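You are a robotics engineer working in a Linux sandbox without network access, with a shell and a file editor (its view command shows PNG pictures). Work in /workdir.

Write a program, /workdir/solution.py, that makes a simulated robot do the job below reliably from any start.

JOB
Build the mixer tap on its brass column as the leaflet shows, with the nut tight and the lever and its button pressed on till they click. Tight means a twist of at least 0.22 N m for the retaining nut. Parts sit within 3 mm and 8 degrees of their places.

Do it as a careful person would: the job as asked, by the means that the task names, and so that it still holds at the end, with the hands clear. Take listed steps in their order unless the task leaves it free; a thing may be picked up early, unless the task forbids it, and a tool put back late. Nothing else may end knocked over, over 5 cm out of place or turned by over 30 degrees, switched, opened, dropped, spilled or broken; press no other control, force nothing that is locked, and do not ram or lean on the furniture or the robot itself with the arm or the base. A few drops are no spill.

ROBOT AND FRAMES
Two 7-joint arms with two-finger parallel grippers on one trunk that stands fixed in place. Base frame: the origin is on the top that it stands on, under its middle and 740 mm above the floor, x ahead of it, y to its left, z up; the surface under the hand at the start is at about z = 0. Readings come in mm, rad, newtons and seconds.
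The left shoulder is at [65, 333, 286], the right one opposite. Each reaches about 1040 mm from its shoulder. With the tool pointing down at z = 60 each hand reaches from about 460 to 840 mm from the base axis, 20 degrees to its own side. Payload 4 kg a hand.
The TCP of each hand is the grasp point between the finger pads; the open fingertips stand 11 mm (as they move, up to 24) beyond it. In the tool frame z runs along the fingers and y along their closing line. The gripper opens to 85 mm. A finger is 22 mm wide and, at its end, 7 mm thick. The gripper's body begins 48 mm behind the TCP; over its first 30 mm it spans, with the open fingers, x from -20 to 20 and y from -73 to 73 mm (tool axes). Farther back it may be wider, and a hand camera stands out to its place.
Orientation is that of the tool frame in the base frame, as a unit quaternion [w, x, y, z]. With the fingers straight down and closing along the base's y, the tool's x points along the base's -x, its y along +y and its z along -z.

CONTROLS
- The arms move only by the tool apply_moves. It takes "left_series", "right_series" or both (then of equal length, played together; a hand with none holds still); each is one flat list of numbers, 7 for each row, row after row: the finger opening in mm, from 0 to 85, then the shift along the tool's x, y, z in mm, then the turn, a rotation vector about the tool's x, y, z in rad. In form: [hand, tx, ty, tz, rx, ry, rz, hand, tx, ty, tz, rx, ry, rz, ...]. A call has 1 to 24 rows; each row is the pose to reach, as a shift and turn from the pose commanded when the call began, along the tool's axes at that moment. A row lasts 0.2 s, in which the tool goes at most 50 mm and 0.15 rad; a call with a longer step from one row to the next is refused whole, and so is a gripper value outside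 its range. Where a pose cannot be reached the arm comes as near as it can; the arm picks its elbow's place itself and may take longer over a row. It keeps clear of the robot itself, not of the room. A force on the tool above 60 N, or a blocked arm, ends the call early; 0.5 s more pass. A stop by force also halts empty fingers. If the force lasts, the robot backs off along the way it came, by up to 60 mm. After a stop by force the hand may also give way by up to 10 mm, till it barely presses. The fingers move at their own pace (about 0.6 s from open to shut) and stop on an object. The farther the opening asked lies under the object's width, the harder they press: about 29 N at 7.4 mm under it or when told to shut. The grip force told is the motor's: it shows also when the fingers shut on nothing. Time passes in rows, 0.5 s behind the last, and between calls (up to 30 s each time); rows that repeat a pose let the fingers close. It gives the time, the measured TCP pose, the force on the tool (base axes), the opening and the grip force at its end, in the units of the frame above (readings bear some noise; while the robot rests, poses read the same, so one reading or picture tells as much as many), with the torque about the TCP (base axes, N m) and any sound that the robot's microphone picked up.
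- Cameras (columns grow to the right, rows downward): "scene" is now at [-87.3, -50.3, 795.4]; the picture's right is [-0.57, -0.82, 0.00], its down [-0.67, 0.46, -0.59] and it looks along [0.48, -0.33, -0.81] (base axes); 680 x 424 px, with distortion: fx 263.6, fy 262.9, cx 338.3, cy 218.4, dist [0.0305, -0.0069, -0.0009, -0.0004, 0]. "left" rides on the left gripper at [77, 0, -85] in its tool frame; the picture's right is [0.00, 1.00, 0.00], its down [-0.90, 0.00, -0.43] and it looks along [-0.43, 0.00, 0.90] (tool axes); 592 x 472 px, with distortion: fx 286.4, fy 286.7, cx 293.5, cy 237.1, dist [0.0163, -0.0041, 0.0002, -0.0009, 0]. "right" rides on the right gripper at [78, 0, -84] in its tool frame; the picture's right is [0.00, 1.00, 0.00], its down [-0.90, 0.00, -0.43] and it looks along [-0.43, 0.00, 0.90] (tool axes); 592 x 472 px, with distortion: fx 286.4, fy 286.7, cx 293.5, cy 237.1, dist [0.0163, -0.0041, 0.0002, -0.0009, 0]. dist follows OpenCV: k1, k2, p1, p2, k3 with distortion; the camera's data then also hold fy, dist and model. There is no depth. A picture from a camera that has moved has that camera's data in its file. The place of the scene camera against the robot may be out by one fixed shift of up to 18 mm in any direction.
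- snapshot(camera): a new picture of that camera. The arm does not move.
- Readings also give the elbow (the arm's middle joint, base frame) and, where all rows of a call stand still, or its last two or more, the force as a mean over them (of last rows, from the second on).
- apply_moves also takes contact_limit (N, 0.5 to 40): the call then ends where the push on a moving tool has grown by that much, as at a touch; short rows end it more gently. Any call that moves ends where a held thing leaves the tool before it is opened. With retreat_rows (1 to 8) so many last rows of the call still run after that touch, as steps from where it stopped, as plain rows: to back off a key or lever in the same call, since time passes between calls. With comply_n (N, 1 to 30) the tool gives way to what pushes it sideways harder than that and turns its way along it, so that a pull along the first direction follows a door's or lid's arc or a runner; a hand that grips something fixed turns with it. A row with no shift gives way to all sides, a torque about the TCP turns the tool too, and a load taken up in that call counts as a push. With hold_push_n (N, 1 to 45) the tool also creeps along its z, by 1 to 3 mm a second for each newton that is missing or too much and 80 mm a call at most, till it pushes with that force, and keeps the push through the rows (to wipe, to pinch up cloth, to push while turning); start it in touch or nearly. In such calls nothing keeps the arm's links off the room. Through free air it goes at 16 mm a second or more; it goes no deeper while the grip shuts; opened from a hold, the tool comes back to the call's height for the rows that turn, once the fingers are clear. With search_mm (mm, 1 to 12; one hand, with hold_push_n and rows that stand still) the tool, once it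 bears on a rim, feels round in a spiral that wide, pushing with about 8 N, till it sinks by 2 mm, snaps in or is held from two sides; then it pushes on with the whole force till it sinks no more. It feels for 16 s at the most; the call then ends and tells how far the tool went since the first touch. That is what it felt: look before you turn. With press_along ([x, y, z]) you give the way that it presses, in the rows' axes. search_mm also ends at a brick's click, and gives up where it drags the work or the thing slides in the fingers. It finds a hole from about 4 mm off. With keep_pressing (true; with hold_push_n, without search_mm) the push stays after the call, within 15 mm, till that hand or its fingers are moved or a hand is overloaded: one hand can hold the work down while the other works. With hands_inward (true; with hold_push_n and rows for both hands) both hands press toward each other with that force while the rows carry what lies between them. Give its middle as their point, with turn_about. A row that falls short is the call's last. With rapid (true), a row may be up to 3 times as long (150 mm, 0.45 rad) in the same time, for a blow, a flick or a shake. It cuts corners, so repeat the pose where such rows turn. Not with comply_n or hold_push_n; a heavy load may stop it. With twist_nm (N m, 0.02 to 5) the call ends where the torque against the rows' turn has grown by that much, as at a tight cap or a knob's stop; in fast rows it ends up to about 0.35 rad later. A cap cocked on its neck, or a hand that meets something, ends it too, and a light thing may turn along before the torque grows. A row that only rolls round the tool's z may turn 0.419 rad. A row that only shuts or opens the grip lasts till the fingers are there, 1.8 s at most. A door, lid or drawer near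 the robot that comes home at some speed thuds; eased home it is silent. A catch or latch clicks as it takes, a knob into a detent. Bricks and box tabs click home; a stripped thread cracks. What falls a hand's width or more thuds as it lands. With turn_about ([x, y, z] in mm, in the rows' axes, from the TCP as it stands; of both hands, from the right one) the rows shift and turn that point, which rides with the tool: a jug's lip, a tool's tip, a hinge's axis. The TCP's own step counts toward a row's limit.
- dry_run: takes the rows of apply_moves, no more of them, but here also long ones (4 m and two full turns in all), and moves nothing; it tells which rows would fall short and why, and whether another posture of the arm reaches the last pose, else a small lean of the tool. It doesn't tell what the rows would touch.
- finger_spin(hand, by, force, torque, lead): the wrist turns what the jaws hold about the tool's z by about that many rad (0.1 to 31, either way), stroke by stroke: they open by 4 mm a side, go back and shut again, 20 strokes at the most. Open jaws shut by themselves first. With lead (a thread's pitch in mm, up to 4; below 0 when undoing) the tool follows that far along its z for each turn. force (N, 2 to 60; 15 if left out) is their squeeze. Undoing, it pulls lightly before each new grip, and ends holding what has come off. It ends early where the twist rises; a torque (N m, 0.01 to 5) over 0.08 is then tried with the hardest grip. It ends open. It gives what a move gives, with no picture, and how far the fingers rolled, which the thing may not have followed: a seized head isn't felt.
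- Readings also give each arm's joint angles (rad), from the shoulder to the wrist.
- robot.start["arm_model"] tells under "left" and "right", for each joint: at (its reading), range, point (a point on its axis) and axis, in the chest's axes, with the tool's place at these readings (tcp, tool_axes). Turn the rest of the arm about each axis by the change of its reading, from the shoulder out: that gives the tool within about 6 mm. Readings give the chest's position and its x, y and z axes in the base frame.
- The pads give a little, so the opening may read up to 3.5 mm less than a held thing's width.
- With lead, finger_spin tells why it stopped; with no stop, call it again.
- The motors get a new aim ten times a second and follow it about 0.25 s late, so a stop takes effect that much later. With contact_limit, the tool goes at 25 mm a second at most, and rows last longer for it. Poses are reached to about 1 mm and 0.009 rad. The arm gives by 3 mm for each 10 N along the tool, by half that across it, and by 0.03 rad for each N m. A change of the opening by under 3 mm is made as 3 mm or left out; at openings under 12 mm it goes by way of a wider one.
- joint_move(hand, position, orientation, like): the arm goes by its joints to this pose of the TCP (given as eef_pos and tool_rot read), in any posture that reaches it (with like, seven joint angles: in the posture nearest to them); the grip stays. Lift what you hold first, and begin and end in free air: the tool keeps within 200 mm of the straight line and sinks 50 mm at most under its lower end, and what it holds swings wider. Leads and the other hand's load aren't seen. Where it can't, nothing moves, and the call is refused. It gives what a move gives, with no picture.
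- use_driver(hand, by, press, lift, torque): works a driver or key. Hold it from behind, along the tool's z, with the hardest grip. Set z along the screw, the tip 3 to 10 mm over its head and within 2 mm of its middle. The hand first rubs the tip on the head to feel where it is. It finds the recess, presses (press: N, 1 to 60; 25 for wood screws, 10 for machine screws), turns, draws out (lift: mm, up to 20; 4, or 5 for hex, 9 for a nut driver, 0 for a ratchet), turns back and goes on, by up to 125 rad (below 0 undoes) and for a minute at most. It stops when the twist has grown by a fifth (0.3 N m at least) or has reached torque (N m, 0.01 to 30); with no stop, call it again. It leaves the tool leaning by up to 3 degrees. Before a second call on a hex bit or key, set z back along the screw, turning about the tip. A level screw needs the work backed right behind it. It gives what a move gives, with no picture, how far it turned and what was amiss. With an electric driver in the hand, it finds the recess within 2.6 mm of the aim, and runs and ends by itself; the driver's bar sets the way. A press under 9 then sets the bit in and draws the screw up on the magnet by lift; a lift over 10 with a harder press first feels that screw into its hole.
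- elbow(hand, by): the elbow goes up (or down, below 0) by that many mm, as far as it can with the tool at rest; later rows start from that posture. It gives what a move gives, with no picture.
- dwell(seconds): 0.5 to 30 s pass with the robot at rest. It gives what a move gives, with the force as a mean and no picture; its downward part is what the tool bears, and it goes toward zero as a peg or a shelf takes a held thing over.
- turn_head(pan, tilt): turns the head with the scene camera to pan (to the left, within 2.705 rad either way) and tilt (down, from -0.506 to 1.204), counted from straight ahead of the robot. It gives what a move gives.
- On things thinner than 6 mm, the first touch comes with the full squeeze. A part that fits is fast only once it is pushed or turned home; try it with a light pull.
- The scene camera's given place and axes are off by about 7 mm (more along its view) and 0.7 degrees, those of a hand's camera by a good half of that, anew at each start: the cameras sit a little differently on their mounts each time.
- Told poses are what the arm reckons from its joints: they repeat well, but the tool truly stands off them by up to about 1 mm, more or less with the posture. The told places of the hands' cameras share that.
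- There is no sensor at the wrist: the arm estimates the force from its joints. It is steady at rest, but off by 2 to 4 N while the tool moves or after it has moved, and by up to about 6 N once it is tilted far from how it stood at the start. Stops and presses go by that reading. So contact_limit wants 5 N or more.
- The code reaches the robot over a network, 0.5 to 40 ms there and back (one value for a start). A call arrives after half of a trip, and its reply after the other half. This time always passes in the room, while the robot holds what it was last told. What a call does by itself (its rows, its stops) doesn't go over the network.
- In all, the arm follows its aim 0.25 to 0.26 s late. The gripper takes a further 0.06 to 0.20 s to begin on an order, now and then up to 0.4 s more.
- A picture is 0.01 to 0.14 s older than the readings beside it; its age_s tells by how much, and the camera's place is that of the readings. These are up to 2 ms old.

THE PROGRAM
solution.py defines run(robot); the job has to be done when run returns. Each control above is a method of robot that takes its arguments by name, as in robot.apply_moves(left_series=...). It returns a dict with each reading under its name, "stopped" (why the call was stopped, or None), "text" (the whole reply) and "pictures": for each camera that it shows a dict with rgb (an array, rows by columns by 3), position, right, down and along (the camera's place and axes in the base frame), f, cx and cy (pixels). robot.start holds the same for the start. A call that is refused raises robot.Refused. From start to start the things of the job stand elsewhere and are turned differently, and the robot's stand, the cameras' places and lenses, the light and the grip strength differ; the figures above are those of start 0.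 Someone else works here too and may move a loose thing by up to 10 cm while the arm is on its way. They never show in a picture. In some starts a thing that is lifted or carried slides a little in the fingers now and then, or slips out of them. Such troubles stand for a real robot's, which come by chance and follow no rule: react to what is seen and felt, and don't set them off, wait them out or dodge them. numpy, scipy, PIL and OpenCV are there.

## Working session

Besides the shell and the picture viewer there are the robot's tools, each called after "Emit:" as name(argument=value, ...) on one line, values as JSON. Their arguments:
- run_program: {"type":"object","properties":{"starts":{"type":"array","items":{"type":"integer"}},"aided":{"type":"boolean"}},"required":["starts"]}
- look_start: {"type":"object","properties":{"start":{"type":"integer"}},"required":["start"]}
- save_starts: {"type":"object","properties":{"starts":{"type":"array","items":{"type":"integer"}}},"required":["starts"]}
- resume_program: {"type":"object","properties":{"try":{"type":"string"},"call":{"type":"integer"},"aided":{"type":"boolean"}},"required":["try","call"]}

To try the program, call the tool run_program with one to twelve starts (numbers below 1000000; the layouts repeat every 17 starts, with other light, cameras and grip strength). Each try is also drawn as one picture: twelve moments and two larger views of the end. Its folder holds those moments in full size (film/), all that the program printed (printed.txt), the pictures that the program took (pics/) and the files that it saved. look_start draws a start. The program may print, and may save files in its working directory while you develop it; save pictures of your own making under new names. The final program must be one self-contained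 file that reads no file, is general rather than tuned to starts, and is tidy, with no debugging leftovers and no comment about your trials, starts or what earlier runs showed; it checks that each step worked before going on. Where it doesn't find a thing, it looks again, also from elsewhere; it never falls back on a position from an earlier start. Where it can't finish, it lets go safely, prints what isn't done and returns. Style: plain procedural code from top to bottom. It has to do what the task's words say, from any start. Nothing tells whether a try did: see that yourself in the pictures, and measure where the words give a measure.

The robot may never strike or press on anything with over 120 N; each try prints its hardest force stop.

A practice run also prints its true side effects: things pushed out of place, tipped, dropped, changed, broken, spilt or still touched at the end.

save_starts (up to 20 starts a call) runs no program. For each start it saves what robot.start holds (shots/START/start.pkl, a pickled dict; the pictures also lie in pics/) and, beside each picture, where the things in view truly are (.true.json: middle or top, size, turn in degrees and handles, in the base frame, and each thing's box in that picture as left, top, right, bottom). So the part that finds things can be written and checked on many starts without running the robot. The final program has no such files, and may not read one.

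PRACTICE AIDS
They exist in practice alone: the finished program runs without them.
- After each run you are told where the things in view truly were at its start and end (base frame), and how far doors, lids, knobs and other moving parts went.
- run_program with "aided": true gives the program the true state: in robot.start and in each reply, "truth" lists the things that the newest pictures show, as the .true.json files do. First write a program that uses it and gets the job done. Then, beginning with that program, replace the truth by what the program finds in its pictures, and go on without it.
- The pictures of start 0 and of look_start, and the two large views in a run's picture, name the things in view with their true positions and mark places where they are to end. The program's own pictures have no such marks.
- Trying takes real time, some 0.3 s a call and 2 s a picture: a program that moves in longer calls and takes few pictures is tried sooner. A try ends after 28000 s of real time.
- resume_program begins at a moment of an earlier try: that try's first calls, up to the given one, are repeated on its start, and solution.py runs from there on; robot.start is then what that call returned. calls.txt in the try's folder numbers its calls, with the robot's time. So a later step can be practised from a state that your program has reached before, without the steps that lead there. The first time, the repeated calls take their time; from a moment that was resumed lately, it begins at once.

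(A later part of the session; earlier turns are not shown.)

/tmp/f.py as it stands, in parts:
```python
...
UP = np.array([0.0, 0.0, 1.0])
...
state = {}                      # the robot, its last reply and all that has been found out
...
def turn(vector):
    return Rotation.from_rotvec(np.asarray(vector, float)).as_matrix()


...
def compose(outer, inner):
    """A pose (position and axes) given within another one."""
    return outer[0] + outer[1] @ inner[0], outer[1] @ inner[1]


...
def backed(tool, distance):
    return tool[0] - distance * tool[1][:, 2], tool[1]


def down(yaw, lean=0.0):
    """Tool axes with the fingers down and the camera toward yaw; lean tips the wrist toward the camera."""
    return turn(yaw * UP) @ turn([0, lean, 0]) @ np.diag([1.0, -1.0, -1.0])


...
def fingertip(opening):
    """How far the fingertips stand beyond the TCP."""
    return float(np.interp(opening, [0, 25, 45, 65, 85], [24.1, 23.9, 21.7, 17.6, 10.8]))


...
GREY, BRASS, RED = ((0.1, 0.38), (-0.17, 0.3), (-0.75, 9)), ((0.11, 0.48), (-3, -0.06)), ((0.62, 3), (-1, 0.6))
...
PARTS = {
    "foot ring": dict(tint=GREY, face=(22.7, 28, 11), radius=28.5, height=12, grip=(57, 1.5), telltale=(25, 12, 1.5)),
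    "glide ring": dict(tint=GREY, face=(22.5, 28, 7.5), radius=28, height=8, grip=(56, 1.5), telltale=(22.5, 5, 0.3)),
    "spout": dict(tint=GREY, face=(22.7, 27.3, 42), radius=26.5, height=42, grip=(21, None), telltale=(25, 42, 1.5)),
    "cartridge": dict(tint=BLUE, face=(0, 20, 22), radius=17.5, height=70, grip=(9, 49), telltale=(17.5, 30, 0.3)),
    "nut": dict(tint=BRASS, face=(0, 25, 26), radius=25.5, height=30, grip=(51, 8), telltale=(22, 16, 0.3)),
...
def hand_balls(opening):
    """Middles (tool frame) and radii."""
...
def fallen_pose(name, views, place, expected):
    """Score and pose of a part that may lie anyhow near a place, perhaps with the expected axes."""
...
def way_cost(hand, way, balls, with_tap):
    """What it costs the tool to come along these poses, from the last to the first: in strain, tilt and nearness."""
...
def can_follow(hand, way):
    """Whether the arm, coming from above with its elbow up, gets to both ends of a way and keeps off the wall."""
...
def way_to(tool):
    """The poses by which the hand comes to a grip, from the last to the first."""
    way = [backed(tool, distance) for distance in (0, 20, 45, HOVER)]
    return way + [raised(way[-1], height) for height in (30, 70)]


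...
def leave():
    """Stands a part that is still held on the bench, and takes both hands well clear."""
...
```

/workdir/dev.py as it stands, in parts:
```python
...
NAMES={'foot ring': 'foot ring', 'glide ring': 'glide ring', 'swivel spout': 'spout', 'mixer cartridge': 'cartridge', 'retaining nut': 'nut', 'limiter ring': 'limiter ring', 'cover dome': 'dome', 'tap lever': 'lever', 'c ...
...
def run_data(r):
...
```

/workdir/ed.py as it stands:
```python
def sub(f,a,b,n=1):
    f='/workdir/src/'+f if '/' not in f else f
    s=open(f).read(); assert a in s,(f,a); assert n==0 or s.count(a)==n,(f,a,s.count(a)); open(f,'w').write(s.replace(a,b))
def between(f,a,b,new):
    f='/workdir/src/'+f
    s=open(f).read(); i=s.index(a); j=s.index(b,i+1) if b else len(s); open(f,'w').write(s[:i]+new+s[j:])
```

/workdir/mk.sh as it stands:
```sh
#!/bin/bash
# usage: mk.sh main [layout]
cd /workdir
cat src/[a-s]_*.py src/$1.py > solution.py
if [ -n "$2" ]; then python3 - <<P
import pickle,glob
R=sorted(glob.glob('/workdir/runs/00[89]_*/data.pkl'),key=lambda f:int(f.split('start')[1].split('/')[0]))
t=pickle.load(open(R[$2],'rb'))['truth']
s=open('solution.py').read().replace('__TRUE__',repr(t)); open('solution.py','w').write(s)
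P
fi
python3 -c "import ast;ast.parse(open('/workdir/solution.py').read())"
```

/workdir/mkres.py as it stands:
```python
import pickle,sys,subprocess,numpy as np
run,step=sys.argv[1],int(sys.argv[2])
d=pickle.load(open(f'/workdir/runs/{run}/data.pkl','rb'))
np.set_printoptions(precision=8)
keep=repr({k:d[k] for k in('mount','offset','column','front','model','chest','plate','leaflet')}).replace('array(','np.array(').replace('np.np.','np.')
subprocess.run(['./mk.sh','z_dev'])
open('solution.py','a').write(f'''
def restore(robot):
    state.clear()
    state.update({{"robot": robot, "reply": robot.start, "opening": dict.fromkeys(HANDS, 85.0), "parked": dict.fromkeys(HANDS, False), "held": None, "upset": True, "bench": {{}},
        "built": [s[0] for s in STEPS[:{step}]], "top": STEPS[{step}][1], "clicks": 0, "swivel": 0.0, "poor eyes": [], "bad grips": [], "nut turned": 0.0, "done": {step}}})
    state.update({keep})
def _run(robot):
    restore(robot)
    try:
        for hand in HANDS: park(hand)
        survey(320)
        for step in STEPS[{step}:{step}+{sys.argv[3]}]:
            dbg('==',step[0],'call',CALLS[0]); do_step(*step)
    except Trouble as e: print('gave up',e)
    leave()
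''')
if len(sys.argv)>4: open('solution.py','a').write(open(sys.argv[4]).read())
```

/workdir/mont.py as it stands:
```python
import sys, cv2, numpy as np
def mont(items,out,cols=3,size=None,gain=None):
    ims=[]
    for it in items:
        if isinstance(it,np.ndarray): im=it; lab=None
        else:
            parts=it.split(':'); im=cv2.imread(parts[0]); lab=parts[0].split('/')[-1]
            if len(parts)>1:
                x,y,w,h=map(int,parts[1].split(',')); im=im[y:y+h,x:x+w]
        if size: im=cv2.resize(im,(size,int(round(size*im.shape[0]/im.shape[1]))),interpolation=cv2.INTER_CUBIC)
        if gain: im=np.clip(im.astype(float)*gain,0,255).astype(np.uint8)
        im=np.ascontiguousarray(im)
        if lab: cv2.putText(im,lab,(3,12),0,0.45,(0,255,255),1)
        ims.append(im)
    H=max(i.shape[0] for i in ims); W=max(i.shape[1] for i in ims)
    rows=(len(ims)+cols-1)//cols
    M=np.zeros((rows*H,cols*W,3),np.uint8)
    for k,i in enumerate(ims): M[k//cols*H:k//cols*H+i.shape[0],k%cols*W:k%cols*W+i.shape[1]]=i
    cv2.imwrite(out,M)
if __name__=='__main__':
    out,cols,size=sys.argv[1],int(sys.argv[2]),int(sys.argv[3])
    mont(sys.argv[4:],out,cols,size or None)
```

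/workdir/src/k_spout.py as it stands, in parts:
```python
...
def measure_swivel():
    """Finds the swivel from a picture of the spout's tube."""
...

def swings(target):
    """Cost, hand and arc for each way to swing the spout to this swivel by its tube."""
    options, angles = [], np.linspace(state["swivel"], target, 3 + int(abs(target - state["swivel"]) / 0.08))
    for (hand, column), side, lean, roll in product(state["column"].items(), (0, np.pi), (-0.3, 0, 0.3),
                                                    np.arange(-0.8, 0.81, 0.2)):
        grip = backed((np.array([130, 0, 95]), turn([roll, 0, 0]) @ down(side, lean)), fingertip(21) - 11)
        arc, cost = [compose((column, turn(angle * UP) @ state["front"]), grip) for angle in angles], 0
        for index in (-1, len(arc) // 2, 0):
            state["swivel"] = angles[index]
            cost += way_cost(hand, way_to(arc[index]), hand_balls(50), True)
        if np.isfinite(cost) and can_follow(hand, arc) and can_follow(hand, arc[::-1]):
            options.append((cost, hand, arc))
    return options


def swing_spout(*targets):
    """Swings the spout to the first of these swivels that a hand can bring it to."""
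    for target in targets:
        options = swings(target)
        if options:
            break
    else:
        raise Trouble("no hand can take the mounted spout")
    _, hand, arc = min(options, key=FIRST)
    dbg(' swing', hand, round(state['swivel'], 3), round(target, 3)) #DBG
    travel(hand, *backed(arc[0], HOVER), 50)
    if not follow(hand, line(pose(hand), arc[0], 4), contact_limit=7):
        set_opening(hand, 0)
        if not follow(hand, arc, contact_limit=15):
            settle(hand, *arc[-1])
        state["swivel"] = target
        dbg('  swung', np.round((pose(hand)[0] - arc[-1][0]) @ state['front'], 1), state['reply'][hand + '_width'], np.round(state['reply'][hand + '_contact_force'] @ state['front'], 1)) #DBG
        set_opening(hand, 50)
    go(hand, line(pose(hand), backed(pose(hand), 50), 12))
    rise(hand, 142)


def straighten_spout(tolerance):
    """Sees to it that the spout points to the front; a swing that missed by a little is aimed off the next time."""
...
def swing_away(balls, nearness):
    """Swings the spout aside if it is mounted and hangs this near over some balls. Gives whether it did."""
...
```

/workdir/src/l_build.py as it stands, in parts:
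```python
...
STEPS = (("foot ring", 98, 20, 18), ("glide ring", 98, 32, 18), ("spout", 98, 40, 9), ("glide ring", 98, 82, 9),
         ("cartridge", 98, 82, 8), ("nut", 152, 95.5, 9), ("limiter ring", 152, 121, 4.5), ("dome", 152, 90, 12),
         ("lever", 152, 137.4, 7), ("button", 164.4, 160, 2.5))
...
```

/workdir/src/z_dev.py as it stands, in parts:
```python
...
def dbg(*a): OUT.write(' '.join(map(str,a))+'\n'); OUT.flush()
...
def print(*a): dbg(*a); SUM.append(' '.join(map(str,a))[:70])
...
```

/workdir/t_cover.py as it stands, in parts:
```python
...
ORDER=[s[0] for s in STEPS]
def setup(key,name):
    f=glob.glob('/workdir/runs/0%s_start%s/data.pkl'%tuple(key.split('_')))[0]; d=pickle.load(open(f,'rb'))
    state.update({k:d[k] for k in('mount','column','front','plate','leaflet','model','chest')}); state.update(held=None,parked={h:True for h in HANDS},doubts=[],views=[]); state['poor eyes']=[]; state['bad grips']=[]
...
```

```bash
cd /workdir; export OMP_NUM_THREADS=1; python - <<'E'
from ed import *
s=open('src/k_spout.py').read()
a=s.index('def swings(target):'); b=s.index('def swing_spout(')
s=s[:a]+'''def swings(target):
    """Cost, hand and arc for each way to swing the spout to this swivel by its tube, even on the finished tap."""
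    options, angles = [], np.linspace(state["swivel"], target, 3 + int(abs(target - state["swivel"]) / 0.08))
    as_it_is, balls = {key: state[key] for key in ("built", "top", "swivel")}, hand_balls(50)
    state.update({"built": ["spout", "lever"], "top": 175})
    for (hand, column), side, lean, roll in product(state["column"].items(), (0, np.pi), (-0.5, -0.3, 0, 0.3, 0.5),
                                                    np.arange(-0.8, 0.81, 0.2)):
        grip = backed((np.array([130, 0, 95]), turn([roll, 0, 0]) @ down(side, lean)), fingertip(21) - 11)
        arc, cost = [compose((column, turn(angle * UP) @ state["front"]), grip) for angle in angles], 0
        for state["swivel"], tool in zip(angles, arc):
            cost = max(cost, way_cost(hand, way_to(tool), balls, True))
            if cost == np.inf:
                break
        if cost < np.inf and can_follow(hand, arc) and can_follow(hand, arc[::-1]):
            options.append((cost, hand, arc))
    state.update(as_it_is)
    return options


'''+s[b:]
open('src/k_spout.py','w').write(s)
E
cat > t_sw.py <<'E'
__name__='x'
exec(open('t_cover.py').read())
keys=[f.split('/')[3] for f in sorted(glob.glob('/workdir/runs/04[1-9]*/data.pkl'))]
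seen={}
for k in keys: seen.setdefault(int(k.split('start')[1])%17,k[1:3]+'_'+k.split('start')[1])
for L in (0,1,2,3,4,5,6,8,9):
    key=seen[L]
    setup(key,None); out=[]; t0=time.time()
    state['built']=ORDER[:3]; state['top']=98
    for tgt in (-1.2,-0.8,-0.03,0.8,1.2):
        state['swivel']=0.0; a=swings(tgt); assert state['swivel']==0
        state['swivel']=tgt*1.04; b=swings(0.0)
        out.append('%d/%d(%.1f)'%(len(a),len(b),min([o[0] for o in a],default=99)))
    print(L,key,np.round(state['plate'][:2]),*out,round(time.time()-t0))
E
python t_sw.py
```

```text
0 41_2006 [ 385. -385.] 2/2(6.1) 2/2(6.1) 12/12(3.4) 14/14(3.2) 14/14(3.2) 3
1 41_2007 [335. 116.] 9/9(4.4) 9/9(3.4) 37/37(1.9) 25/25(2.1) 22/22(2.1) 5
2 41_2008 [ 385. -134.] 33/31(1.7) 37/37(1.7) 49/49(1.7) 21/16(1.7) 13/13(1.7) 7
3 41_1006 [ 385. -485.] 1/1(2.6) 1/1(2.6) 24/24(2.0) 24/24(2.0) 24/24(2.0) 3
4 43_3013 [386. -37.] 34/34(1.1) 39/39(1.1) 61/61(0.9) 28/28(0.9) 20/20(0.9) 7
5 43_3014 [ 384. -435.] 0/0(99.0) 0/0(99.0) 16/16(2.7) 20/20(2.6) 20/20(2.6) 3
6 43_3015 [385.  65.] 19/19(1.1) 23/23(1.1) 54/54(0.7) 42/41(1.1) 34/32(1.3) 7
8 43_3017 [ 385. -434.] 0/0(99.0) 0/0(99.0) 16/16(2.7) 20/20(2.6) 20/20(2.6) 3
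9 43_3018 [ 385. -535.] 3/3(1.5) 7/6(1.5) 27/27(1.5) 29/29(1.5) 27/27(1.5) 4
```

```bash
cd /workdir; export OMP_NUM_THREADS=1; python - <<'E'
from ed import *
sub('k_spout.py','''        for state["swivel"], tool in zip(angles, arc):
''','''        for angle, tool in zip(angles, arc):
            state["swivel"] = angle
''',1)
E
cat > x2.py <<'E'
def _run(robot):
    restore(robot); state['built']=[s[0] for s in STEPS]; state['top']=175
    for side in (1,-1):
        measure_swivel()
        dbg('away',swing_away(np.array([[*(state['plate']+state['front']@[110,side*10,0]),10]]),20),state['swivel'])
        straighten_spout(0.02)
    for t in (0.05,-0.04):
        swing_spout(t); straighten_spout(0.02)
    leave()
E
python mkres.py 049_start3408 9 1 x2.py
```

```text
(no output)
```

Emit:
resume_program(try="049_start3408", call=709, aided=true)

```text
start 3408: the program ran to its end; ended at 1521 s after 143 calls; force stops 0; side effects: none; picture: runs/053_start3408/film.png
truly, at the start (base frame, mm): foot ring middle [233.0, -24.0, 6.0], turned 83.0 degrees; glide ring middle [222.0, -267.0, 4.0], turned 75.0 degrees; swivel spout middle [471.0, -147.0, 36.0], turned 104.0 degrees; glide ring middle [277.0, -747.0, 4.0], turned -131.0 degrees; mixer cartridge middle [406.0, -698.0, 35.0], turned 65.0 degrees; limiter ring middle [226.0, -105.0, 5.0], turned 65.0 degrees; cover dome middle [379.0, -618.0, 22.0], turned -73.0 degrees; retaining nut middle [261.0, -591.0, 15.0], turned -61.0 degrees; tap lever middle [223.0, -428.0, 17.0], turned -2.0 degrees; cover button middle [161.0, -711.0, 8.0], turned 74.0 degrees; spout rest middle [421.0, -139.0, 23.0], turned 14.0 degrees; filter cartridge middle [355.0, 205.0, 48.0], turned 50.0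 degrees; filter cartridge middle [285.0, 135.0, 48.0], turned 25.0 degrees
truly, at the end (base frame, mm): foot ring middle [386.0, -435.0, 26.0], turned 30.0 degrees; glide ring middle [385.0, -435.0, 87.0], turned 6.0 degrees; swivel spout middle [311.0, -436.0, 78.0], turned -89.0 degrees; glide ring middle [385.0, -435.0, 36.0], turned -83.0 degrees; cover dome middle [384.0, -435.0, 112.0], turned -49.0 degrees; tap lever middle [348.0, -435.0, 153.0], turned -90.0 degrees; cover button middle [385.0, -435.0, 166.0], turned 141.0 degrees; filter housing middle [395.0, 397.0, 93.0], turned -90.0 degrees; stained cartridge middle [395.0, 397.0, 82.0], turned -10.0 degrees; filter housing middle [395.0, 492.0, 93.0], turned -90.0 degrees; stained cartridge middle [395.0, 492.0, 82.0], turned -10.0 degrees; filter cartridge middle [355.0, 205.0, 48.0], turned 50.0 degrees; filter cartridge middle [255.0, 225.0, 48.0], turned 0.0 degrees; filter housing middle [395.0, 587.0, 93.0], turned -90.0 degrees; filter base middle [395.0, 465.0, 85.0], turned -90.0 degrees; leaflet middle [626.0, -433.0, 133.0], turned -92.0 degrees
```

```bash
cd /workdir; cat runs/053_start3408/log.txt
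```

```text
 spout yaw 0.8 0.45 [-89.0]
 swing right 0.014 1.2
  swung [-1.1  0.   0.5] 21.8 [-3.   2.2  3.2]
 spout yaw 69.5 0.42 [-21.0]
away True 1.2131250831466385
 spout yaw 69.9 0.45 [-21.0]
 swing right 1.219 0.0
  swung [ 0.2 -0.6  0.3] 21.8 [-2.3  4.6 -0.6]
 spout yaw 0.4 0.5 [-90.0]
 spout yaw 0.3 0.53 [-90.0]
 swing right 0.006 1.2
  swung [ 0.3 -0.7  0.3] 22.1 [-5.5  1.4 -0.5]
 spout yaw 69.7 0.57 [-21.0]
away True 1.2172484371072243
 spout yaw 69.9 0.53 [-21.0]
 swing right 1.221 0.0
  swung [ 0.4 -0.3  0.3] 21.8 [0.2 7.5 1.2]
 spout yaw 0.5 0.55 [-89.0]
 swing right 0.008 0.05
  swung [-0.3  0.1  0.1] 21.8 [ 2.7  6.4 -0.8]
 spout yaw 3.3 0.57 [-87.0]
 swing right 0.057 0.0
  swung [-0.3 -0.3 -0.2] 21.8 [-0.9  5.8 -1.5]
 spout yaw 0.5 0.53 [-89.0]
 swing right 0.009 -0.04
  swung [-0.9  0.4 -0.1] 21.8 [-4.6  6.1  0. ]
 spout yaw -1.6 0.62 [-91.0]
 swing right -0.029 0.0
  swung [-0.5  0.   0.3] 21.8 [-0.7  5.5 -1.3]
 spout yaw 0.7 0.57 [-89.0]
calls 143 pics 12 q3 0.59 t 1520.7 real 358 cpu 15 MB 178
```

```bash
cd /workdir; cat >> src/z_dev.py <<'E'
FORCE=0; FORCED=set(); _swing_away=swing_away
def swing_away(balls,nearness):
    if FORCE and state['done'] not in FORCED and 'spout' in state['built']:
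        FORCED.add(state['done'])
        if RNG.random()<FORCE: dbg('FORCED swing'); nearness=np.inf
    return _swing_away(balls,nearness)
E
./mk.sh z_dev; cp -r src src_bak_2125
```

```text
(no output)
```

Emit:
run_program(starts=[6001,6009], aided=true)

```text
start 6001: the program ran to its end; ended at 1582 s after 861 calls; force stops 0; side effects: none; picture: runs/054_start6001/film.png
truly, at the start (base frame, mm): foot ring middle [283.0, -115.0, 6.0], turned 139.0 degrees; glide ring middle [156.0, -399.0, 4.0], turned -130.0 degrees; swivel spout middle [353.0, -198.0, 25.0], turned 74.0 degrees; glide ring middle [253.0, -441.0, 4.0], turned -71.0 degrees; mixer cartridge middle [532.0, -773.0, 35.0], turned 7.0 degrees; limiter ring middle [493.0, -99.0, 5.0], turned 160.0 degrees; cover dome middle [291.0, -747.0, 22.0], turned -31.0 degrees; retaining nut middle [324.0, -610.0, 15.0], turned 25.0 degrees; tap lever middle [282.0, -306.0, 17.0], turned -179.0 degrees; cover button middle [385.0, -538.0, 8.0], turned 96.0 degrees; spout rest middle [382.0, -153.0, 23.0], turned 4.0 degrees; leaflet middle [619.0, -385.0, 133.0], turned -90.0 degrees
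truly, at the end (base frame, mm): foot ring middle [385.0, -385.0, 26.0], turned 1.0 degrees; glide ring middle [385.0, -385.0, 36.0], turned -87.0 degrees; swivel spout middle [311.0, -384.0, 78.0], turned -91.0 degrees; glide ring middle [385.0, -385.0, 87.0], turned -4.0 degrees; limiter ring middle [385.0, -384.0, 126.0], turned -159.0 degrees; cover dome middle [385.0, -385.0, 112.0], turned 60.0 degrees; tap lever middle [348.0, -384.0, 153.0], turned -91.0 degrees; cover button middle [385.0, -384.0, 166.0], turned 118.0 degrees; filter cartridge middle [355.0, 255.0, 48.0], turned 50.0 degrees; filter cartridge middle [255.0, 275.0, 48.0], turned 0.0 degrees; filter cartridge middle [285.0, 185.0, 48.0], turned 25.0 degrees; leaflet middle [619.0, -385.0, 133.0], turned -90.0 degrees; filter base middle [395.0, 515.0, 85.0], turned -90.0 degrees; spout rest middle [382.0, -153.0, 23.0], turned 4.0 degrees
Trying again, since the right arm was stopped on its way: stopped in r | Trying again, since the fingers did not close on the dome as they shou | Trying again, since the right arm was stopped on its way: stopped in r | The tap is built.

start 6009: the program ran to its end; ended at 817 s after 450 calls; force stops 0; side effects: none; picture: runs/054_start6009/film.png
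truly, at the start (base frame, mm): foot ring middle [233.0, -24.0, 6.0], turned 83.0 degrees; glide ring middle [222.0, -267.0, 4.0], turned 75.0 degrees; swivel spout middle [471.0, -146.0, 36.0], turned 104.0 degrees; glide ring middle [278.0, -747.0, 4.0], turned -131.0 degrees; mixer cartridge middle [406.0, -698.0, 35.0], turned 65.0 degrees; limiter ring middle [226.0, -105.0, 5.0], turned 65.0 degrees; cover dome middle [379.0, -618.0, 22.0], turned -73.0 degrees; retaining nut middle [262.0, -591.0, 15.0], turned -61.0 degrees; tap lever middle [223.0, -428.0, 17.0], turned -2.0 degrees; cover button middle [162.0, -711.0, 8.0], turned 74.0 degrees; spout rest middle [421.0, -138.0, 23.0], turned 14.0 degrees; filter cartridge middle [285.0, 135.0, 48.0], turned 25.0 degrees; filter cartridge middle [355.0, 205.0, 48.0], turned 50.0 degrees
truly, at the end (base frame, mm): foot ring middle [385.0, -435.0, 26.0], turned -27.0 degrees; glide ring middle [385.0, -435.0, 87.0], turned 7.0 degrees; swivel spout middle [311.0, -435.0, 78.0], turned -90.0 degrees; glide ring middle [386.0, -434.0, 36.0], turned -110.0 degrees; cover dome middle [385.0, -435.0, 112.0], turned -51.0 degrees; tap lever middle [349.0, -435.0, 153.0], turned -89.0 degrees; cover button middle [386.0, -435.0, 166.0], turned 142.0 degrees; filter housing middle [395.0, 397.0, 93.0], turned -90.0 degrees; filter cartridge middle [355.0, 205.0, 48.0], turned 50.0 degrees; filter cartridge middle [255.0, 225.0, 48.0], turned 0.0 degrees; filter base middle [395.0, 465.0, 85.0], turned -90.0 degrees; leaflet middle [627.0, -433.0, 133.0], turned -92.0 degrees; filter cartridge middle [285.0, 135.0, 48.0], turned 25.0 degrees; spout rest middle [421.0, -138.0, 23.0], turned 14.0 degrees
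The tap is built.
```

```bash
cd /workdir; grep -v "^  T\|SLID" runs/054_start6001/log.txt | cut -c1-200; grep -i "swi\|swu\|yaw " runs/054_start6009/log.txt | grep -v " T "
```

```text
plate 3.0 [ 400.  -392.5   20. ]
cal right 6 [ 385.4 -384.7    0. ] 0.97 [ 5.3  1.4 -5.9]
untwist right [-1.1  0.6 -1.8  1.7  0.6  1.6 -0.7]
== foot ring call 65 t 98.1 q3 1.873
 inspect foot ring [ 158. -400.    0.] ['0.41 [ 159. -399.]']
 plan right True 6.4 tilt 0.6 [-0. -6. 24.]
 hover [-2.7 -5.4 -0. ] 0.56
Trying again, since the foot ring is no longer where it was.
 inspect foot ring [ 159. -399.    0.] ['0.42 [ 158. -401.]']
 plan right True 5.3 tilt 0.6 [ 2. -6. 24.]
 hover [ 0.1 -4.3 -0. ] 0.54
 footness [-2.3 -0.7 -2.9 -4.9] -6.7
Trying again, since that ring is not the foot ring.
 inspect foot ring [ 255. -442.    0.] ['0.40 [ 253. -441.]']
 plan right True 2.6 tilt 0.2 [-0. -1. 23.]
 hover [-0.4 -3.5  0. ] 0.5
 footness [-3.8 -0.1 -2.7 -3.1] -6.1
Trying again, since that ring is not the foot ring.
 inspect foot ring [ 283. -114.    0.] ['0.77 [ 283. -115.]']
 plan right True 2.7 tilt 0.3 [-1.  1. 23.]
 hover [-0.1  0.9 -0. ] 0.93
 footness [0.5 0.8 3.8 3. ] 5.3
 shut 57.5
 lowered False -0.1
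 T built [('foot ring', [385.0, -385.0, 26.0], 0)]
== glide ring call 110 t 166.1 q3 1.093
 inspect glide ring [ 158. -398.    0.] ['0.81 [ 157. -399.]']
 plan right True 4.7 tilt 0.5 [ 3. -3. 24.]
 hover [ 0.  -0.5  0. ] 0.78
 footness [-2.2 -1.5 -3.3 -3.7] -7.5
 shut 56.4
 lowered False -0.3
 T built [('glide ring', [385.0, -385.0, 36.0], 0), ('glide ring', [253.0, -441.0, 4.0], 0)]
== spout call 132 t 199.4 q3 0.707
untwist right [-1.1  0.5 -1.7  1.7  0.5  1.5 -0.6]
 room [(0.86, 'lever', array([ 284., -343.,    0.])), (0.8, 'lever', array([ 284., -342.,    0.]))]
 inspect lever [ 284. -343.    0.] ['0.64 [ 283. -342.]', '0.26 [ 277. -213.]']
 inspect lever [ 283. -342.   -0.] ['0.65 [ 283. -342.]', '0.28 [ 277. -213.]']
 plan right True 10.6 tilt 0.2 [-1. -1. 30.]
 hover [0.4 0.2 0. ] 0.76
 shut 41.6
 room []
 inspect spout [ 277. -173.   25.] ['0.25 [ 277. -174.]']
 plan right False 18.8 tilt 0.39 [56.  9. 37.]
 hover [-2.9 -1.2  0.4] 0.24
 shut 20.0
 inspect spout [ 270. -654.   14.] ['0.63 [ 263. -658.]']
 plan right True 1.2 tilt 0.03 [57.  0. 43.]
 hover [ 0.9 -1.8 -4. ] 0.79
 shut 21.3
  hub [ 0.2 -1. ] [-0.5  0.4] 0.56
  hub [-0.5  0.6] [-0.3  0. ] 0.6
  hub [1.2 5.6] [-7.3  1. ] 0.44
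  lag -2.0
 lowered True -0.3
 spout yaw 0.4 0.42 [-90.0]
 T built [('swivel spout', [311.0, -384.0, 78.0], 2)]
== glide ring call 289 t 479.2 q3 1.772
 inspect glide ring [ 253. -442.    0.] ['0.98 [ 253. -441.]']
 plan right True 3.6 tilt 0.2 [ 0. -1. 23.]
 hover [-0.1 -0.5  0. ] 0.94
 footness [-1.8 -0.6 -2.3 -2.9] -6.3
 shut 56.4
 lowered True 0.8
 T built [('glide ring', [385.0, -385.0, 36.0], 0), ('glide ring', [385.0, -384.0, 87.0], 2)]
== cartridge call 310 t 513.8 q3 0.698
 inspect cartridge [ 534. -773.    0.] ['0.64 [ 532. -771.]']
 plan right True 2.9 tilt 0.1 [-0. -1. 74.]
 hover [ 0.  -0.1 -0. ] 0.7
 shut 8.9
  STOP 324 apply_moves stopped in row 12 (right hand): the held thing left the tool; the commanded pose is now the measured one
  HEARD 324 thud
Trying again, since the right arm was stopped on its way: stopped in row 12 (right hand): the held thing left the tool; the commanded pose is now the measured one.
untwist right [-1.   0.2 -1.2  1.7  0.2  1.4 -0.2]
untwist right [-1.   0.2 -1.2  1.7  0.2  1.4 -0.2]
 known [(0.3, array([ 485., -520.])), (0.3, array([ 484., -529.]))]
 study cartridge [ 485. -520.   35.] 74
 standing cartridge [ 484. -520.    0.] 0.66
 plan right True 0.3 tilt 0.0 [ 0. -0. 73.]
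 hover [-0.9 -0.2 -0. ] 0.79
 shut 8.9
 lowered True -0.1
 T built [('mixer cartridge', [383.0, -384.0, 117.0], 0)]
== nut call 393 t 654.6 q3 1.496
 study nut [ 325. -609.   15.] 80
 standing nut [ 325. -609.   -0.] 0.86
 plan right True 0.2 tilt 0.0 [ 0.  0. 28.]
 hover [ 0.1 -0.2  0. ] 1.0
 shut 50.8
 lowered True 0.8
 spin None 12.008 5 -1.7 
 spin the twist at the wrist rose to the torque asked for 6.894 5 -3.5 
 spin the twist at the wrist rose to the torque asked for 0.017 2 -4.0 
 T built [('retaining nut', [385.0, -385.0, 111.0], 0)]
== limiter ring call 436 t 819.2 q3 1.14
 study limiter ring [492. -99.   5.] 86
 standing limiter ring [493. -99.  -0.] 0.89
 plan right True 0.0 tilt 0.0 [-0. -0. 25.]
 hover [-0.1  0.4  0. ] 1.0
 shut 33.2
  STOP 461 apply_moves stopped in row 7 (right hand): the held thing left the tool; the commanded pose is now the measured one
  HEARD 461 thud
Trying again, since the right arm was stopped on its way: stopped in row 7 (right hand): the held thing left the tool; the commanded pose is now the measured one.
untwist right [-1.   0.2 -1.2  1.7  0.2  1.4 -0.2]
 study limiter ring [ 481. -167.    5.] 100
 standing limiter ring [ 482. -167.   -0.] 0.97
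 plan right True 0.3 tilt 0.0 [-0.  0. 25.]
 hover [ 0.3 -0.5  0. ] 1.0
 shut 32.7
 lowered True 6.5
  STOP 529 apply_moves stopped in row 4 (right hand): it sank and bears again, or is held from two sides; the commanded pose is now the measure
  feel [-1.4  0.6 -6.3] stopped in row 4 (right hand): it sank and bears again, or is held from two sides; the com
 felt 0.2
 T built [('limiter ring', [385.0, -384.0, 126.0], 0)]
== dome call 532 t 978.7 q3 1.506
 study dome [ 291. -747.   21.] 106
 standing dome [ 291. -747.   -0.] 0.75
 plan right True 0.0 tilt 0.0 [-0.  0. 31.]
 hover [0.3 0.1 0. ] 0.94
 shut 59.1
  STOP 554 apply_moves stopped in row 6 (right hand): the held thing left the tool; the commanded pose is now the measured one
Trying again, since the right arm was stopped on its way: stopped in row 6 (right hand): the held thing left the tool; the commanded pose is now the measured one.
untwist right [-1.1  0.6 -1.8  1.7  0.6  1.6 -0.7]
 known [(0.41, array([212., -25.])), (0.36, array([ 188., -841.])), (0.15, array([ 163., -821.])), (0.14, array([ 170., -817.]))]
 study dome [212. -25.  22.] 120
 standing spout [211. -47.  26.] 0.07
 standing spout [281. -57.  25.] 0.03
 standing lever [210. -24.  -0.] 0.49
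 standing lever [285. -27.  -0.] 0.08
 poses [(0.39, 1.5), (0.4, 1.6), (0.4, 1.6)]
 turn cost 12.8 162 2
 turn right from 1.57 to 0.49 leans 0.29 0.79 [ 259. -660.   14.]
 turn hover 0.32 [0.3 0.9 1. ]
 shut 46.4
Trying again, since the fingers did not close on the dome as they should.
 known [(0.41, array([212., -25.])), (0.36, array([ 188., -841.])), (0.15, array([ 163., -821.])), (0.14, array([ 170., -817.]))]
 study dome [212. -25.  22.] 125
 standing spout [218.  -0.  27.] 0.07
 standing spout [285. -58.  25.] 0.03
 standing lever [215. -22.  -0.] 0.57
 known [(0.36, array([ 188., -841.])), (0.15, array([ 163., -821.])), (0.14, array([ 170., -817.]))]
 study dome [ 188. -841.   22.] 129
 standing dome [ 175. -833.   -0.] 0.18
 standing foot ring [ 175. -830.   -0.] 0.12
 standing glide ring [ 174. -831.    0.] 0.12
 standing spout [ 161. -822.   11.] 0.11
 standing spout [ 183. -814.   24.] 0.07
 standing lever [ 188. -812.   -0.] 0.07
 standing lever [ 186. -842.   -0.] 0.06
 standing lever [ 155. -843.   -0.] 0.07
 poses [(0.41, 0.9), (0.41, 0.9), (0.4, 2.1)]
 turn cost 15.1 180 9
 turn right from 2.22 to 0.45 leans 0.88 0.88 [ 295. -623.   13.]
 turn hover 0.36 [ 1.   0.7 -2.9]
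 shut 59.7
 study dome [ 300. -615.   32.] 134
 standing spout [ 326. -618.   22.] 0.1
 standing lever [ 310. -610.   -0.] 0.09
 poses [(0.61, 1.4), (0.68, 1.6), (0.6, 1.8)]
 turn cost 9.9 214 3
 turn right from 1.57 to 0.49 leans 0.29 0.79 [ 295. -623.   14.]
 turn hover 0.75 [2.8 1.6 0.3]
 shut 58.3
 study dome [ 300. -615.   33.] 139
 standing dome [ 299. -616.   -0.] 0.74
 plan right True 0.1 tilt 0.0 [-0.  0. 31.]
 hover [-0.2  0.1 -0. ] 0.93
 shut 59.7
 lowered True 0.5
 T built [('cover dome', [385.0, -385.0, 112.0], 2)]
== lever call 720 t 1335.3 q3 1.887
 study lever [249. -25.  19.] 145
 standing lever [215. -22.  -0.] 0.55
 plan right True 0.5 tilt 0.0 [ 0. -0. 28.]
 hover [-0.6  0.1 -0. ] 0.73
 shut 42.1
  STOP 742 apply_moves stopped in row 6 (right hand): the held thing left the tool; the commanded pose is now the measured one
Trying again, since the right arm was stopped on its way: stopped in row 6 (right hand): the held thing left the tool; the commanded pose is now the measured one.
untwist right [-1.1  0.4 -1.6  1.7  0.4  1.5 -0.5]
 study lever [248. -26.  19.] 159
 standing lever [210. -22.  -0.] 0.56
 plan right True 0.5 tilt 0.0 [ 0. -0. 28.]
 hover [-1.3 -0.3 -0. ] 0.73
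 shut 42.1
 lowered True 4.1
  STOP 808 apply_moves stopped in row 4 (right hand): it sank and bears again, or is held from two sides; the commanded pose is now the measure
  feel [ 0.5  0.7 -4.2] stopped in row 4 (right hand): it sank and bears again, or is held from two sides; the com
 felt -0.1
 touch -0.5 0
  HEARD 816 snap
 pressed -1.6 1
 T built [('tap lever', [348.0, -384.0, 154.0], 0)]
== button call 817 t 1516.3 q3 1.719
 study button [ 386. -538.    8.] 165
 standing button [ 386. -538.   -0.] 0.76
 plan right True 0.0 tilt 0.0 [-0.  0. 29.]
 hover [ 0.2 -0.2 -0. ] 0.88
 shut 18.1
 lowered True -0.1
 touch -0.4 1
  HEARD 853 snap
 pressed -1.7 2
 T built [('cover button', [385.0, -384.0, 167.0], 0)]
 spout yaw -0.8 0.72 [-91.0]
The tap is built.
calls 861 pics 172 q3 1.058 t 1582.4 real 1304 cpu 177 MB 512
 spout yaw 1.1 0.78 [-89.0]
 spout yaw 1.8 0.82 [-88.0]
 swing right 0.031 0.0
  swung [-0.7  0.1  0.5] 21.9 [-7.8 11.9  8.1]
 spout yaw -2.4 0.93 [-92.0]
 swing right -0.041 0.029
  swung [-0.5 -0.3  0.1] 21.6 [-2.6  9.9  1.5]
 spout yaw 0.1 0.85 [-90.0]
```

```bash
cd /workdir; cat src/j_fallen.py
```

```text
# ---------------------------------------------------------------- making out a part that may lie anyhow
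# Here a part is a few round bodies, each with its tint, the two ends of its axis, and its outer and inner radius.

def sleeve(tint, low, high, outer, inner=-9):
    return tint, low * UP, high * UP, outer, inner


def rod(start, end, radius):
    return GREY, np.array(start, float), np.array(end, float), radius, -9


BODIES = {
    "foot ring": [sleeve(GREY, 0, 12, 28, 22.7)],
    "glide ring": [sleeve(GREY, 0, 8, 28.2, 22.5)],
    "spout": [sleeve(GREY, 0, 42, 26.5, 22.7), rod((27, 0, 20), (162, 0, 71), 9), rod((161, 0, 30), (161, 0, 70), 10)],
    "cartridge": [sleeve(BLUE, 0, 35.5, 17.5), sleeve(GREY, 35.5, 46.5, 11.6), sleeve(GREY, 46.5, 70, 5)],
    "nut": [sleeve(BRASS, 0, 27, 25.5, 22), sleeve(BRASS, 27, 30, 25.5, 12.4)],
    "limiter ring": [sleeve(RED, 0, 9, 16.7, 12)],
    "dome": [sleeve(GREY, 0, 37, 29, 26.5), sleeve(GREY, 37, 43, 24.5, 18.4)],
    "lever": [sleeve(GREY, 0, 28, 21), rod((18, -4.5, 21.7), (94, -4.5, 33.4), 4.3),
              rod((18, 4.5, 21.7), (94, 4.5, 33.4), 4.3)],
    "button": [sleeve(TEAL, 0, 5, 5), sleeve(TEAL, 5, 14, 9)],
}
RINGS = ("foot ring", "glide ring", "limiter ring")     # these are alike from both sides


def extent(name):
    """The middle of a part in its own frame, and how far the part reaches from there."""
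    balls = part_balls(name, (np.zeros(3), np.eye(3)))
    middle = ((balls[:, :3] + balls[:, 3:]).max(axis=0) + (balls[:, :3] - balls[:, 3:]).min(axis=0)) / 2
    return middle, (np.linalg.norm(balls[:, :3] - middle, axis=1) + balls[:, 3]).max()


def sag(name, axes):
    """How far a part's lowest point lies under its origin, for one set of axes or many."""
    up = axes[..., 2, :]
    return np.max([outer * np.sqrt(np.maximum(1 - (up @ unit(end - start)) ** 2, 0)) - up @ point
                   for _, start, end, outer, _ in BODIES[name] for point in (start, end)], axis=0)


def covered(body, positions, axes, eye, rays, grown):
    """For each pose of a part and each ray from the eye: whether the ray meets this body, grown by so much."""
    _, start, end, outer, inner = body
    along, away = np.float32(axes @ unit(end - start)), np.float32(eye - positions - axes @ start)
    height = np.sum(away * along, axis=1, keepdims=True)
    away -= height * along
    climb, toward, distance = along @ rays.T + 1e-7, away @ rays.T, np.sum(away ** 2, axis=1, keepdims=True)
    flat = np.maximum(1 - climb ** 2, 1e-6)
    ends = (-grown - height) / climb, (float(np.linalg.norm(end - start)) + grown - height) / climb
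    nearest = np.clip(-toward / flat, np.minimum(*ends), np.maximum(*ends))
    least, *others = (distance + far * (2 * toward + far * flat) for far in (nearest, *ends))
    return (least < (outer + grown) ** 2) & (np.maximum(*others) > max(inner - grown, 0) ** 2)


def agreement(name, views, positions, axes, middle, span):
    """For each pose, up to 1: how well the part's colours fill its silhouette in the views, and end with it."""
    scores = []
    for view in views:
        eye, across = camera_pose(view)
        across = np.cross(unit(middle - eye), across[:, 0])
        across = np.array([unit(across), unit(np.cross(middle - eye, across))])
        points = middle + np.array(list(product(np.linspace(-span, span, 36), repeat=2))) @ across
        points = points[in_sight(view, points) & in_the_open(eye, points)]
        if len(points) < 300:
            continue
        rays = np.float32((points - eye) / np.linalg.norm(points - eye, axis=1, keepdims=True))
        tints = np.array([tinted(view, body[0], project(view, points)) for body in BODIES[name]])[:, None]
        inside, near = (np.array([covered(body, positions, axes, eye, rays, grown) for body in BODIES[name]])
                        for grown in (0, span / 9))
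        within, beside = (np.sum((hits * tints).max(axis=0) * zone, axis=1) / (zone.sum(axis=1) + 8) for hits, zone
                          in ((inside, inside.any(axis=0)), (near, near.any(axis=0) & ~inside.any(axis=0))))
        scores.append(within - beside)
    return np.mean(scores, axis=0) if scores else np.zeros(len(positions))


@lru_cache(12)
def tint_layers(view, tint):
    """Per pixel: its likeness to a tint, and how far its hue is from the bench's."""
    hue = shades(view)[..., :3] / shades(view)[..., :3].mean(axis=2, keepdims=True)
    return np.dstack([likeness(view, tint), np.linalg.norm(hue - 1, axis=2)]).astype(np.float32)


def tinted(view, tint, pixels):
    """From 0 to 1: how much of each pixel a thing of this tint fills."""
    like, strength = sample(tint_layers(view, tint), pixels).T
    usual = np.percentile(strength[like > 0.7], 65) if (like > 0.7).any() else 1.0
    return like * np.clip(2 * strength / usual - 0.5, 0, 1)


def best_pose(name, views, place, starts, spread=1.0):
    """Score, position and axes of the pose that agrees best with the views, bred from these axes near a place."""
    dice = np.random.default_rng(1)
    own_middle, reach = extent(name)
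    axes = np.repeat(starts, -(-600 // len(starts)), axis=0)
    middles = place * [1, 1, 0] + dice.normal(0, (6 + reach / 4) * spread, (len(axes), 3)) * [1, 1, 0]
    lifts = np.maximum(dice.normal(-10, 15, len(axes)), 0) * spread
    for step in np.geomspace(spread, 0.06, 11):
        positions = middles - axes @ own_middle
        positions[:, 2] = sag(name, axes) + lifts
        middle = np.median(positions + axes @ own_middle, axis=0)
        scores = agreement(name, views, positions, axes, middle, reach + 6 + 18 * step)
        scores -= 0.003 * lifts
        order = np.argsort(-scores)
        best = scores[order[0]], positions[order[0]], axes[order[0]]
        parents = np.repeat(order[:15], 10)
        sway = dice.normal(0, step, (len(parents), 6)) * (np.arange(len(parents)) % 10 > 0)[:, None]
        middles, lifts = middles[parents] + 5 * sway[:, :3], np.maximum(lifts[parents] + 4 * sway[:, 2], 0)
        axes = turn(sway[:, 3:] * min(7 / reach, 0.3)) @ axes[parents]
    return best


def resting(name, middle, yaw, tilt):
    """The pose of a part that lies on the bench with its middle over this place, tipped toward yaw."""
    axes = turn(yaw * UP) @ turn([0, tilt, 0])
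    return (middle - axes @ extent(name)[0]) * [1, 1, 0] + sag(name, axes) * UP, axes


def button_pose(views, place):
    """Score and pose of the button. Its silhouette is too small to tell, so edges are fitted for each way it rests."""
    fits = []
    for tilt, count in ((0, 1), (0.93, 12), (np.pi / 2, 12), (np.pi, 1)):
        for yaw in np.arange(count) * np.pi / 6:
            def placed(numbers, _):
                return (*resting("button", place + numbers * [1, 1, 0], yaw + numbers[2], tilt), None)

            numbers, met = fit(views, lambda eye: outline_of("button", eye), placed, np.zeros(3), (4, 2), [30, 30, 0.3])
            fits.append((met + 0.05 * (tilt == 0), placed(numbers, None)[:2]))
    dbg(' button', [(round(s, 2), round(tilt_of(f[1]), 1)) for s, f in sorted(fits, key=lambda each: -each[0])[:14:2]]) #DBG
    return max(fits, key=FIRST)


def top_shows(name, views, frame):
    """How well the views that face its top bear out this pose of a part; middling if none does."""
    facing = [view for view in views if unit(camera_pose(view)[0] - frame[0]) @ frame[1][:, 2] > 0.35]
    return measure(name, facing, *frame, [2, 2, 2, 0.01, 0.01, 0.1], (4, 2))[2] if facing else 0.55


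def fallen_pose(name, views, place, expected):
    """Score and pose of a part that may lie anyhow near a place, perhaps with the expected axes."""
    tilts = [[(0, 0, 0)], [(np.pi / 2, 0, 0), (-np.pi / 2, 0, 0)], [(np.pi, 0, 0)]]
    yaws = np.arange(36) * np.pi / 18
    found = [best_pose(name, views, place, [turn(yaw * UP) @ turn(tilt) for yaw, tilt in product(yaws, group)])
             for group in tilts]
    dbg(' poses', [(round(float(s), 2), round(tilt_of(a), 1)) for s, p, a in found]) #DBG
    score, position, axes = max(found, key=FIRST)
    middle, tilt = position + axes @ extent(name)[0], round(tilt_of(axes) / np.pi * 2) * np.pi / 2
    if name == "button" and score > 0.4:
        return button_pose(views, middle)
    on_bench = position[2] - sag(name, axes) < 8 and abs(tilt - tilt_of(axes)) < (0.2 if name in RINGS else 0.5)
    lying = (position, axes)
    if on_bench and name not in ("lever", "spout"):
        lying = resting(name, middle, bearing(axes[:, 2]), tilt)
    if name in ("nut", "dome"):
        ends = [lying, compose(lying, (PARTS[name]["height"] * UP, turn([0, np.pi, 0])))]
        lying = max(ends, key=lambda end: top_shows(name, views, end) + 0.2 * end[1][:2, 2] @ expected[:2, 2])
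    return score, lying


def standing_pose(name, views, place):
    """The pose of the part if it stands near this place as it did at first, or None."""
    for _, position, axes in sightings(name, views[0], *[(middle - 170, middle + 170) for middle in place[:2]]):
        if np.hypot(*(position + axes @ extent(name)[0] - place)[:2]) < extent(name)[1] + 15:
            position, axes, met = measure(name, views, position, axes, lying_freedom(name))
            dbg(' standing', name, np.round(position), round(met, 2)) #DBG
            if met > {"spout": 0.3, "button": 0.72}.get(name, 0.54):
                return position, axes
    return None


def tint_map(views, tint, points):
    """How much of a tint the views show round each point of a map; views from straight above count most."""
    total, weights = np.zeros(points.shape[:2]), np.full(points.shape[:2], 0.01)
    for view in views:
        eye, seen = camera_pose(view)[0], in_sight(view, points)
        weight = in_the_open(eye, points[seen]) * (eye[2] / np.linalg.norm(eye - points[seen], axis=1)) ** 8
        total[seen] += weight * sample(likeness(view, tint), project(view, points[seen]))
        weights[seen] += weight
    return cv2.GaussianBlur(total / weights, (0, 0), 2)


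def blots(name):
    """Leads to a part that may have fallen: its colour where the first views showed none, or showed the part itself."""
    points = ground(*bench_area(), 4, 10)
    points[gaps(points) < 0] += PLATE_TOP * UP
    before, now = (tint_map(views, PARTS[name]["tint"], points) for views in (state["first views"], state["views"]))
    before = cv2.dilate(before, np.ones((5, 5), np.uint8))
    for score, home, _ in leads(name, state["first views"]):
        before[np.linalg.norm(points - home, axis=2) < 60 * (score > 0.4)] = 0
    fresh = np.maximum(now - before, 0) * (gaps(points * [1, 1, 0] + 75 * UP) > 15) * (points[..., 0] > -40)
    fresh = cv2.GaussianBlur(fresh.astype(np.float32), (0, 0), extent(name)[1] / 12)
    return [(0.25 + 0.2 * fresh[index], points[index] * [1, 1, 0] - extent(name)[0] * [1, 1, 0], np.eye(3))
            for index in peaks(fresh, 10, 0.06)]
```

```bash
cd /workdir; export OMP_NUM_THREADS=1; cat > t_alike.py <<'E'
exec(open('dev.py').read())
import re
def dbg(*a): pass
ORDER=[s[0] for s in STEPS]
for f in sorted(glob.glob('runs/0[345]*/log.txt')):
    lines=open(f).read().split('\n'); jobs=[]; cur=None
    for l in lines:
        m=re.match(r' study (.*) \[(.*)\] (\d+)',l)
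        if m: cur=(m[1],np.array(m[2].split(),float),int(m[3]))
        if l.startswith(' poses') and cur and PARTS[cur[0]]['tint']==GREY: jobs.append(cur); cur=None
    if not jobs or not os.path.exists(f.replace('log.txt','data.pkl')): continue
    r=f.split('/')[1]
    try: d=run_data(r)
    except Exception as e: print(r,'ERR',e); continue
    for name,place,i in jobs:
        V=[v for v in d['log'][i:i+4] if 'study' in v['tag']]
        if len(V)<2: continue
        ts=[t for v in V for t in v['truth'] or [] if t['name'] in NAMES]
        if not ts: continue
        t=min(ts,key=lambda t:np.hypot(*(t['centre']-place)[:2]))
        k=ORDER.index(name); state['built']=ORDER[:k]; state['top']=STEPS[k][1]
        t0=time.time(); own=fallen_pose(name,V,place,np.eye(3))[0]
        if own<0.38: continue
        sc={o:round(float(fallen_pose(o,V,place,np.eye(3))[0]),2) for o in set(ORDER[k+1:]) if o!=name and PARTS[o]['tint']==GREY}
        print(r,name,round(float(own),2),'TRUE',NAMES[t['name']],t['tilt'],round(np.hypot(*(t['centre']-place)[:2])),sc,round(time.time()-t0),flush=True)
E
timeout 560 python t_alike.py
```

```text
039_start302 lever 0.54 TRUE lever 90 33 {} 5
039_start302 lever 0.57 TRUE lever 90 32 {} 6
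043_start3013 lever 0.45 TRUE lever 90 34 {} 6
043_start3013 lever 0.51 TRUE lever 90 15 {} 5
043_start3013 lever 0.45 TRUE lever 90 34 {} 6
043_start3013 lever 0.47 TRUE lever 90 34 {} 6
043_start3013 lever 0.54 TRUE lever 90 21 {} 5
043_start3013 lever 0.47 TRUE lever 90 34 {} 6
043_start3013 lever 0.53 TRUE lever 90 20 {} 5
043_start3013 lever 0.55 TRUE lever 90 30 {} 6
043_start3013 lever 0.44 TRUE lever 90 36 {} 6
043_start3013 lever 0.52 TRUE lever 90 15 {} 5
043_start3013 lever 0.57 TRUE lever 90 32 {} 5
043_start3013 lever 0.51 TRUE lever 90 18 {} 4
043_start3013 lever 0.58 TRUE lever 90 32 {} 5
043_start3013 lever 0.54 TRUE lever 90 18 {} 4
043_start3013 lever 0.58 TRUE lever 90 32 {} 4
043_start3013 lever 0.52 TRUE lever 90 15 {} 4
043_start3013 lever 0.57 TRUE lever 90 32 {} 4
043_start3013 lever 0.55 TRUE lever 90 9 {} 4
043_start3013 lever 0.61 TRUE lever 90 26 {} 6
043_start3014 dome 0.46 TRUE dome 180 5 {'lever': 0.26} 10
043_start3014 dome 0.76 TRUE dome 90 13 {'lever': 0.54} 9
043_start3018 lever 0.76 TRUE lever 177 3 {} 5
047_start3404 spout 0.53 TRUE spout 2 31 {'glide ring': 0.17, 'lever': 0.16, 'dome': 0.13} 16
047_start3404 spout 0.5 TRUE spout 2 29 {'glide ring': 0.16, 'lever': 0.28, 'dome': 0.2} 16
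047_start3404 spout 0.5 TRUE spout 2 27 {'glide ring': 0.12, 'lever': 0.19, 'dome': 0.13} 16
047_start3404 spout 0.5 TRUE spout 2 27 {'glide ring': 0.15, 'lever': 0.17, 'dome': 0.14} 15
047_start3405 spout 0.39 TRUE glide ring 0 155 {'glide ring': 0.41, 'lever': 0.5, 'dome': 0.38} 14
048_start3420 foot ring 0.45 TRUE foot ring 180 0 {'glide ring': 0.48, 'lever': 0.13, 'dome': 0.26, 'spout': 0.29} 20
048_start3433 spout 0.4 TRUE glide ring 0 145 {'glide ring': 0.38, 'lever': 0.47, 'dome': 0.46} 14
048_start3433 spout 0.38 TRUE glide ring 0 145 {'glide ring': 0.36, 'lever': 0.49, 'dome': 0.45} 14
048_start3433 spout 0.39 TRUE glide ring 0 145 {'glide ring': 0.35, 'lever': 0.48, 'dome': 0.46} 14
048_start3433 spout 0.42 TRUE glide ring 0 162 {'glide ring': 0.27, 'lever': 0.45, 'dome': 0.35} 15
048_start3433 spout 0.42 TRUE glide ring 0 162 {'glide ring': 0.27, 'lever': 0.45, 'dome': 0.38} 14
048_start3433 spout 0.44 TRUE glide ring 0 162 {'glide ring': 0.26, 'lever': 0.45, 'dome': 0.36} 15
048_start3433 spout 0.43 TRUE glide ring 0 162 {'glide ring': 0.27, 'lever': 0.44, 'dome': 0.37} 15
048_start3433 spout 0.42 TRUE glide ring 0 162 {'glide ring': 0.27, 'lever': 0.44, 'dome': 0.38} 14
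048_start3433 spout 0.43 TRUE glide ring 0 162 {'glide ring': 0.26, 'lever': 0.44, 'dome': 0.38} 15
048_start3433 spout 0.47 TRUE glide ring 0 162 {'glide ring': 0.26, 'lever': 0.44, 'dome': 0.39} 15
048_start3433 spout 0.42 TRUE glide ring 0 162 {'glide ring': 0.26, 'lever': 0.46, 'dome': 0.39} 17
049_start3408 lever 0.74 TRUE lever 177 3 {} 6
049_start3421 lever 0.73 TRUE lever 177 4 {} 6
049_start3421 lever 0.73 TRUE lever 177 4 {} 6
049_start3421 lever 0.73 TRUE lever 177 3 {} 6
049_start3421 lever 0.73 TRUE lever 177 4 {} 6
049_start3423 dome 0.41 TRUE dome 180 23 {'lever': 0.31} 12
```

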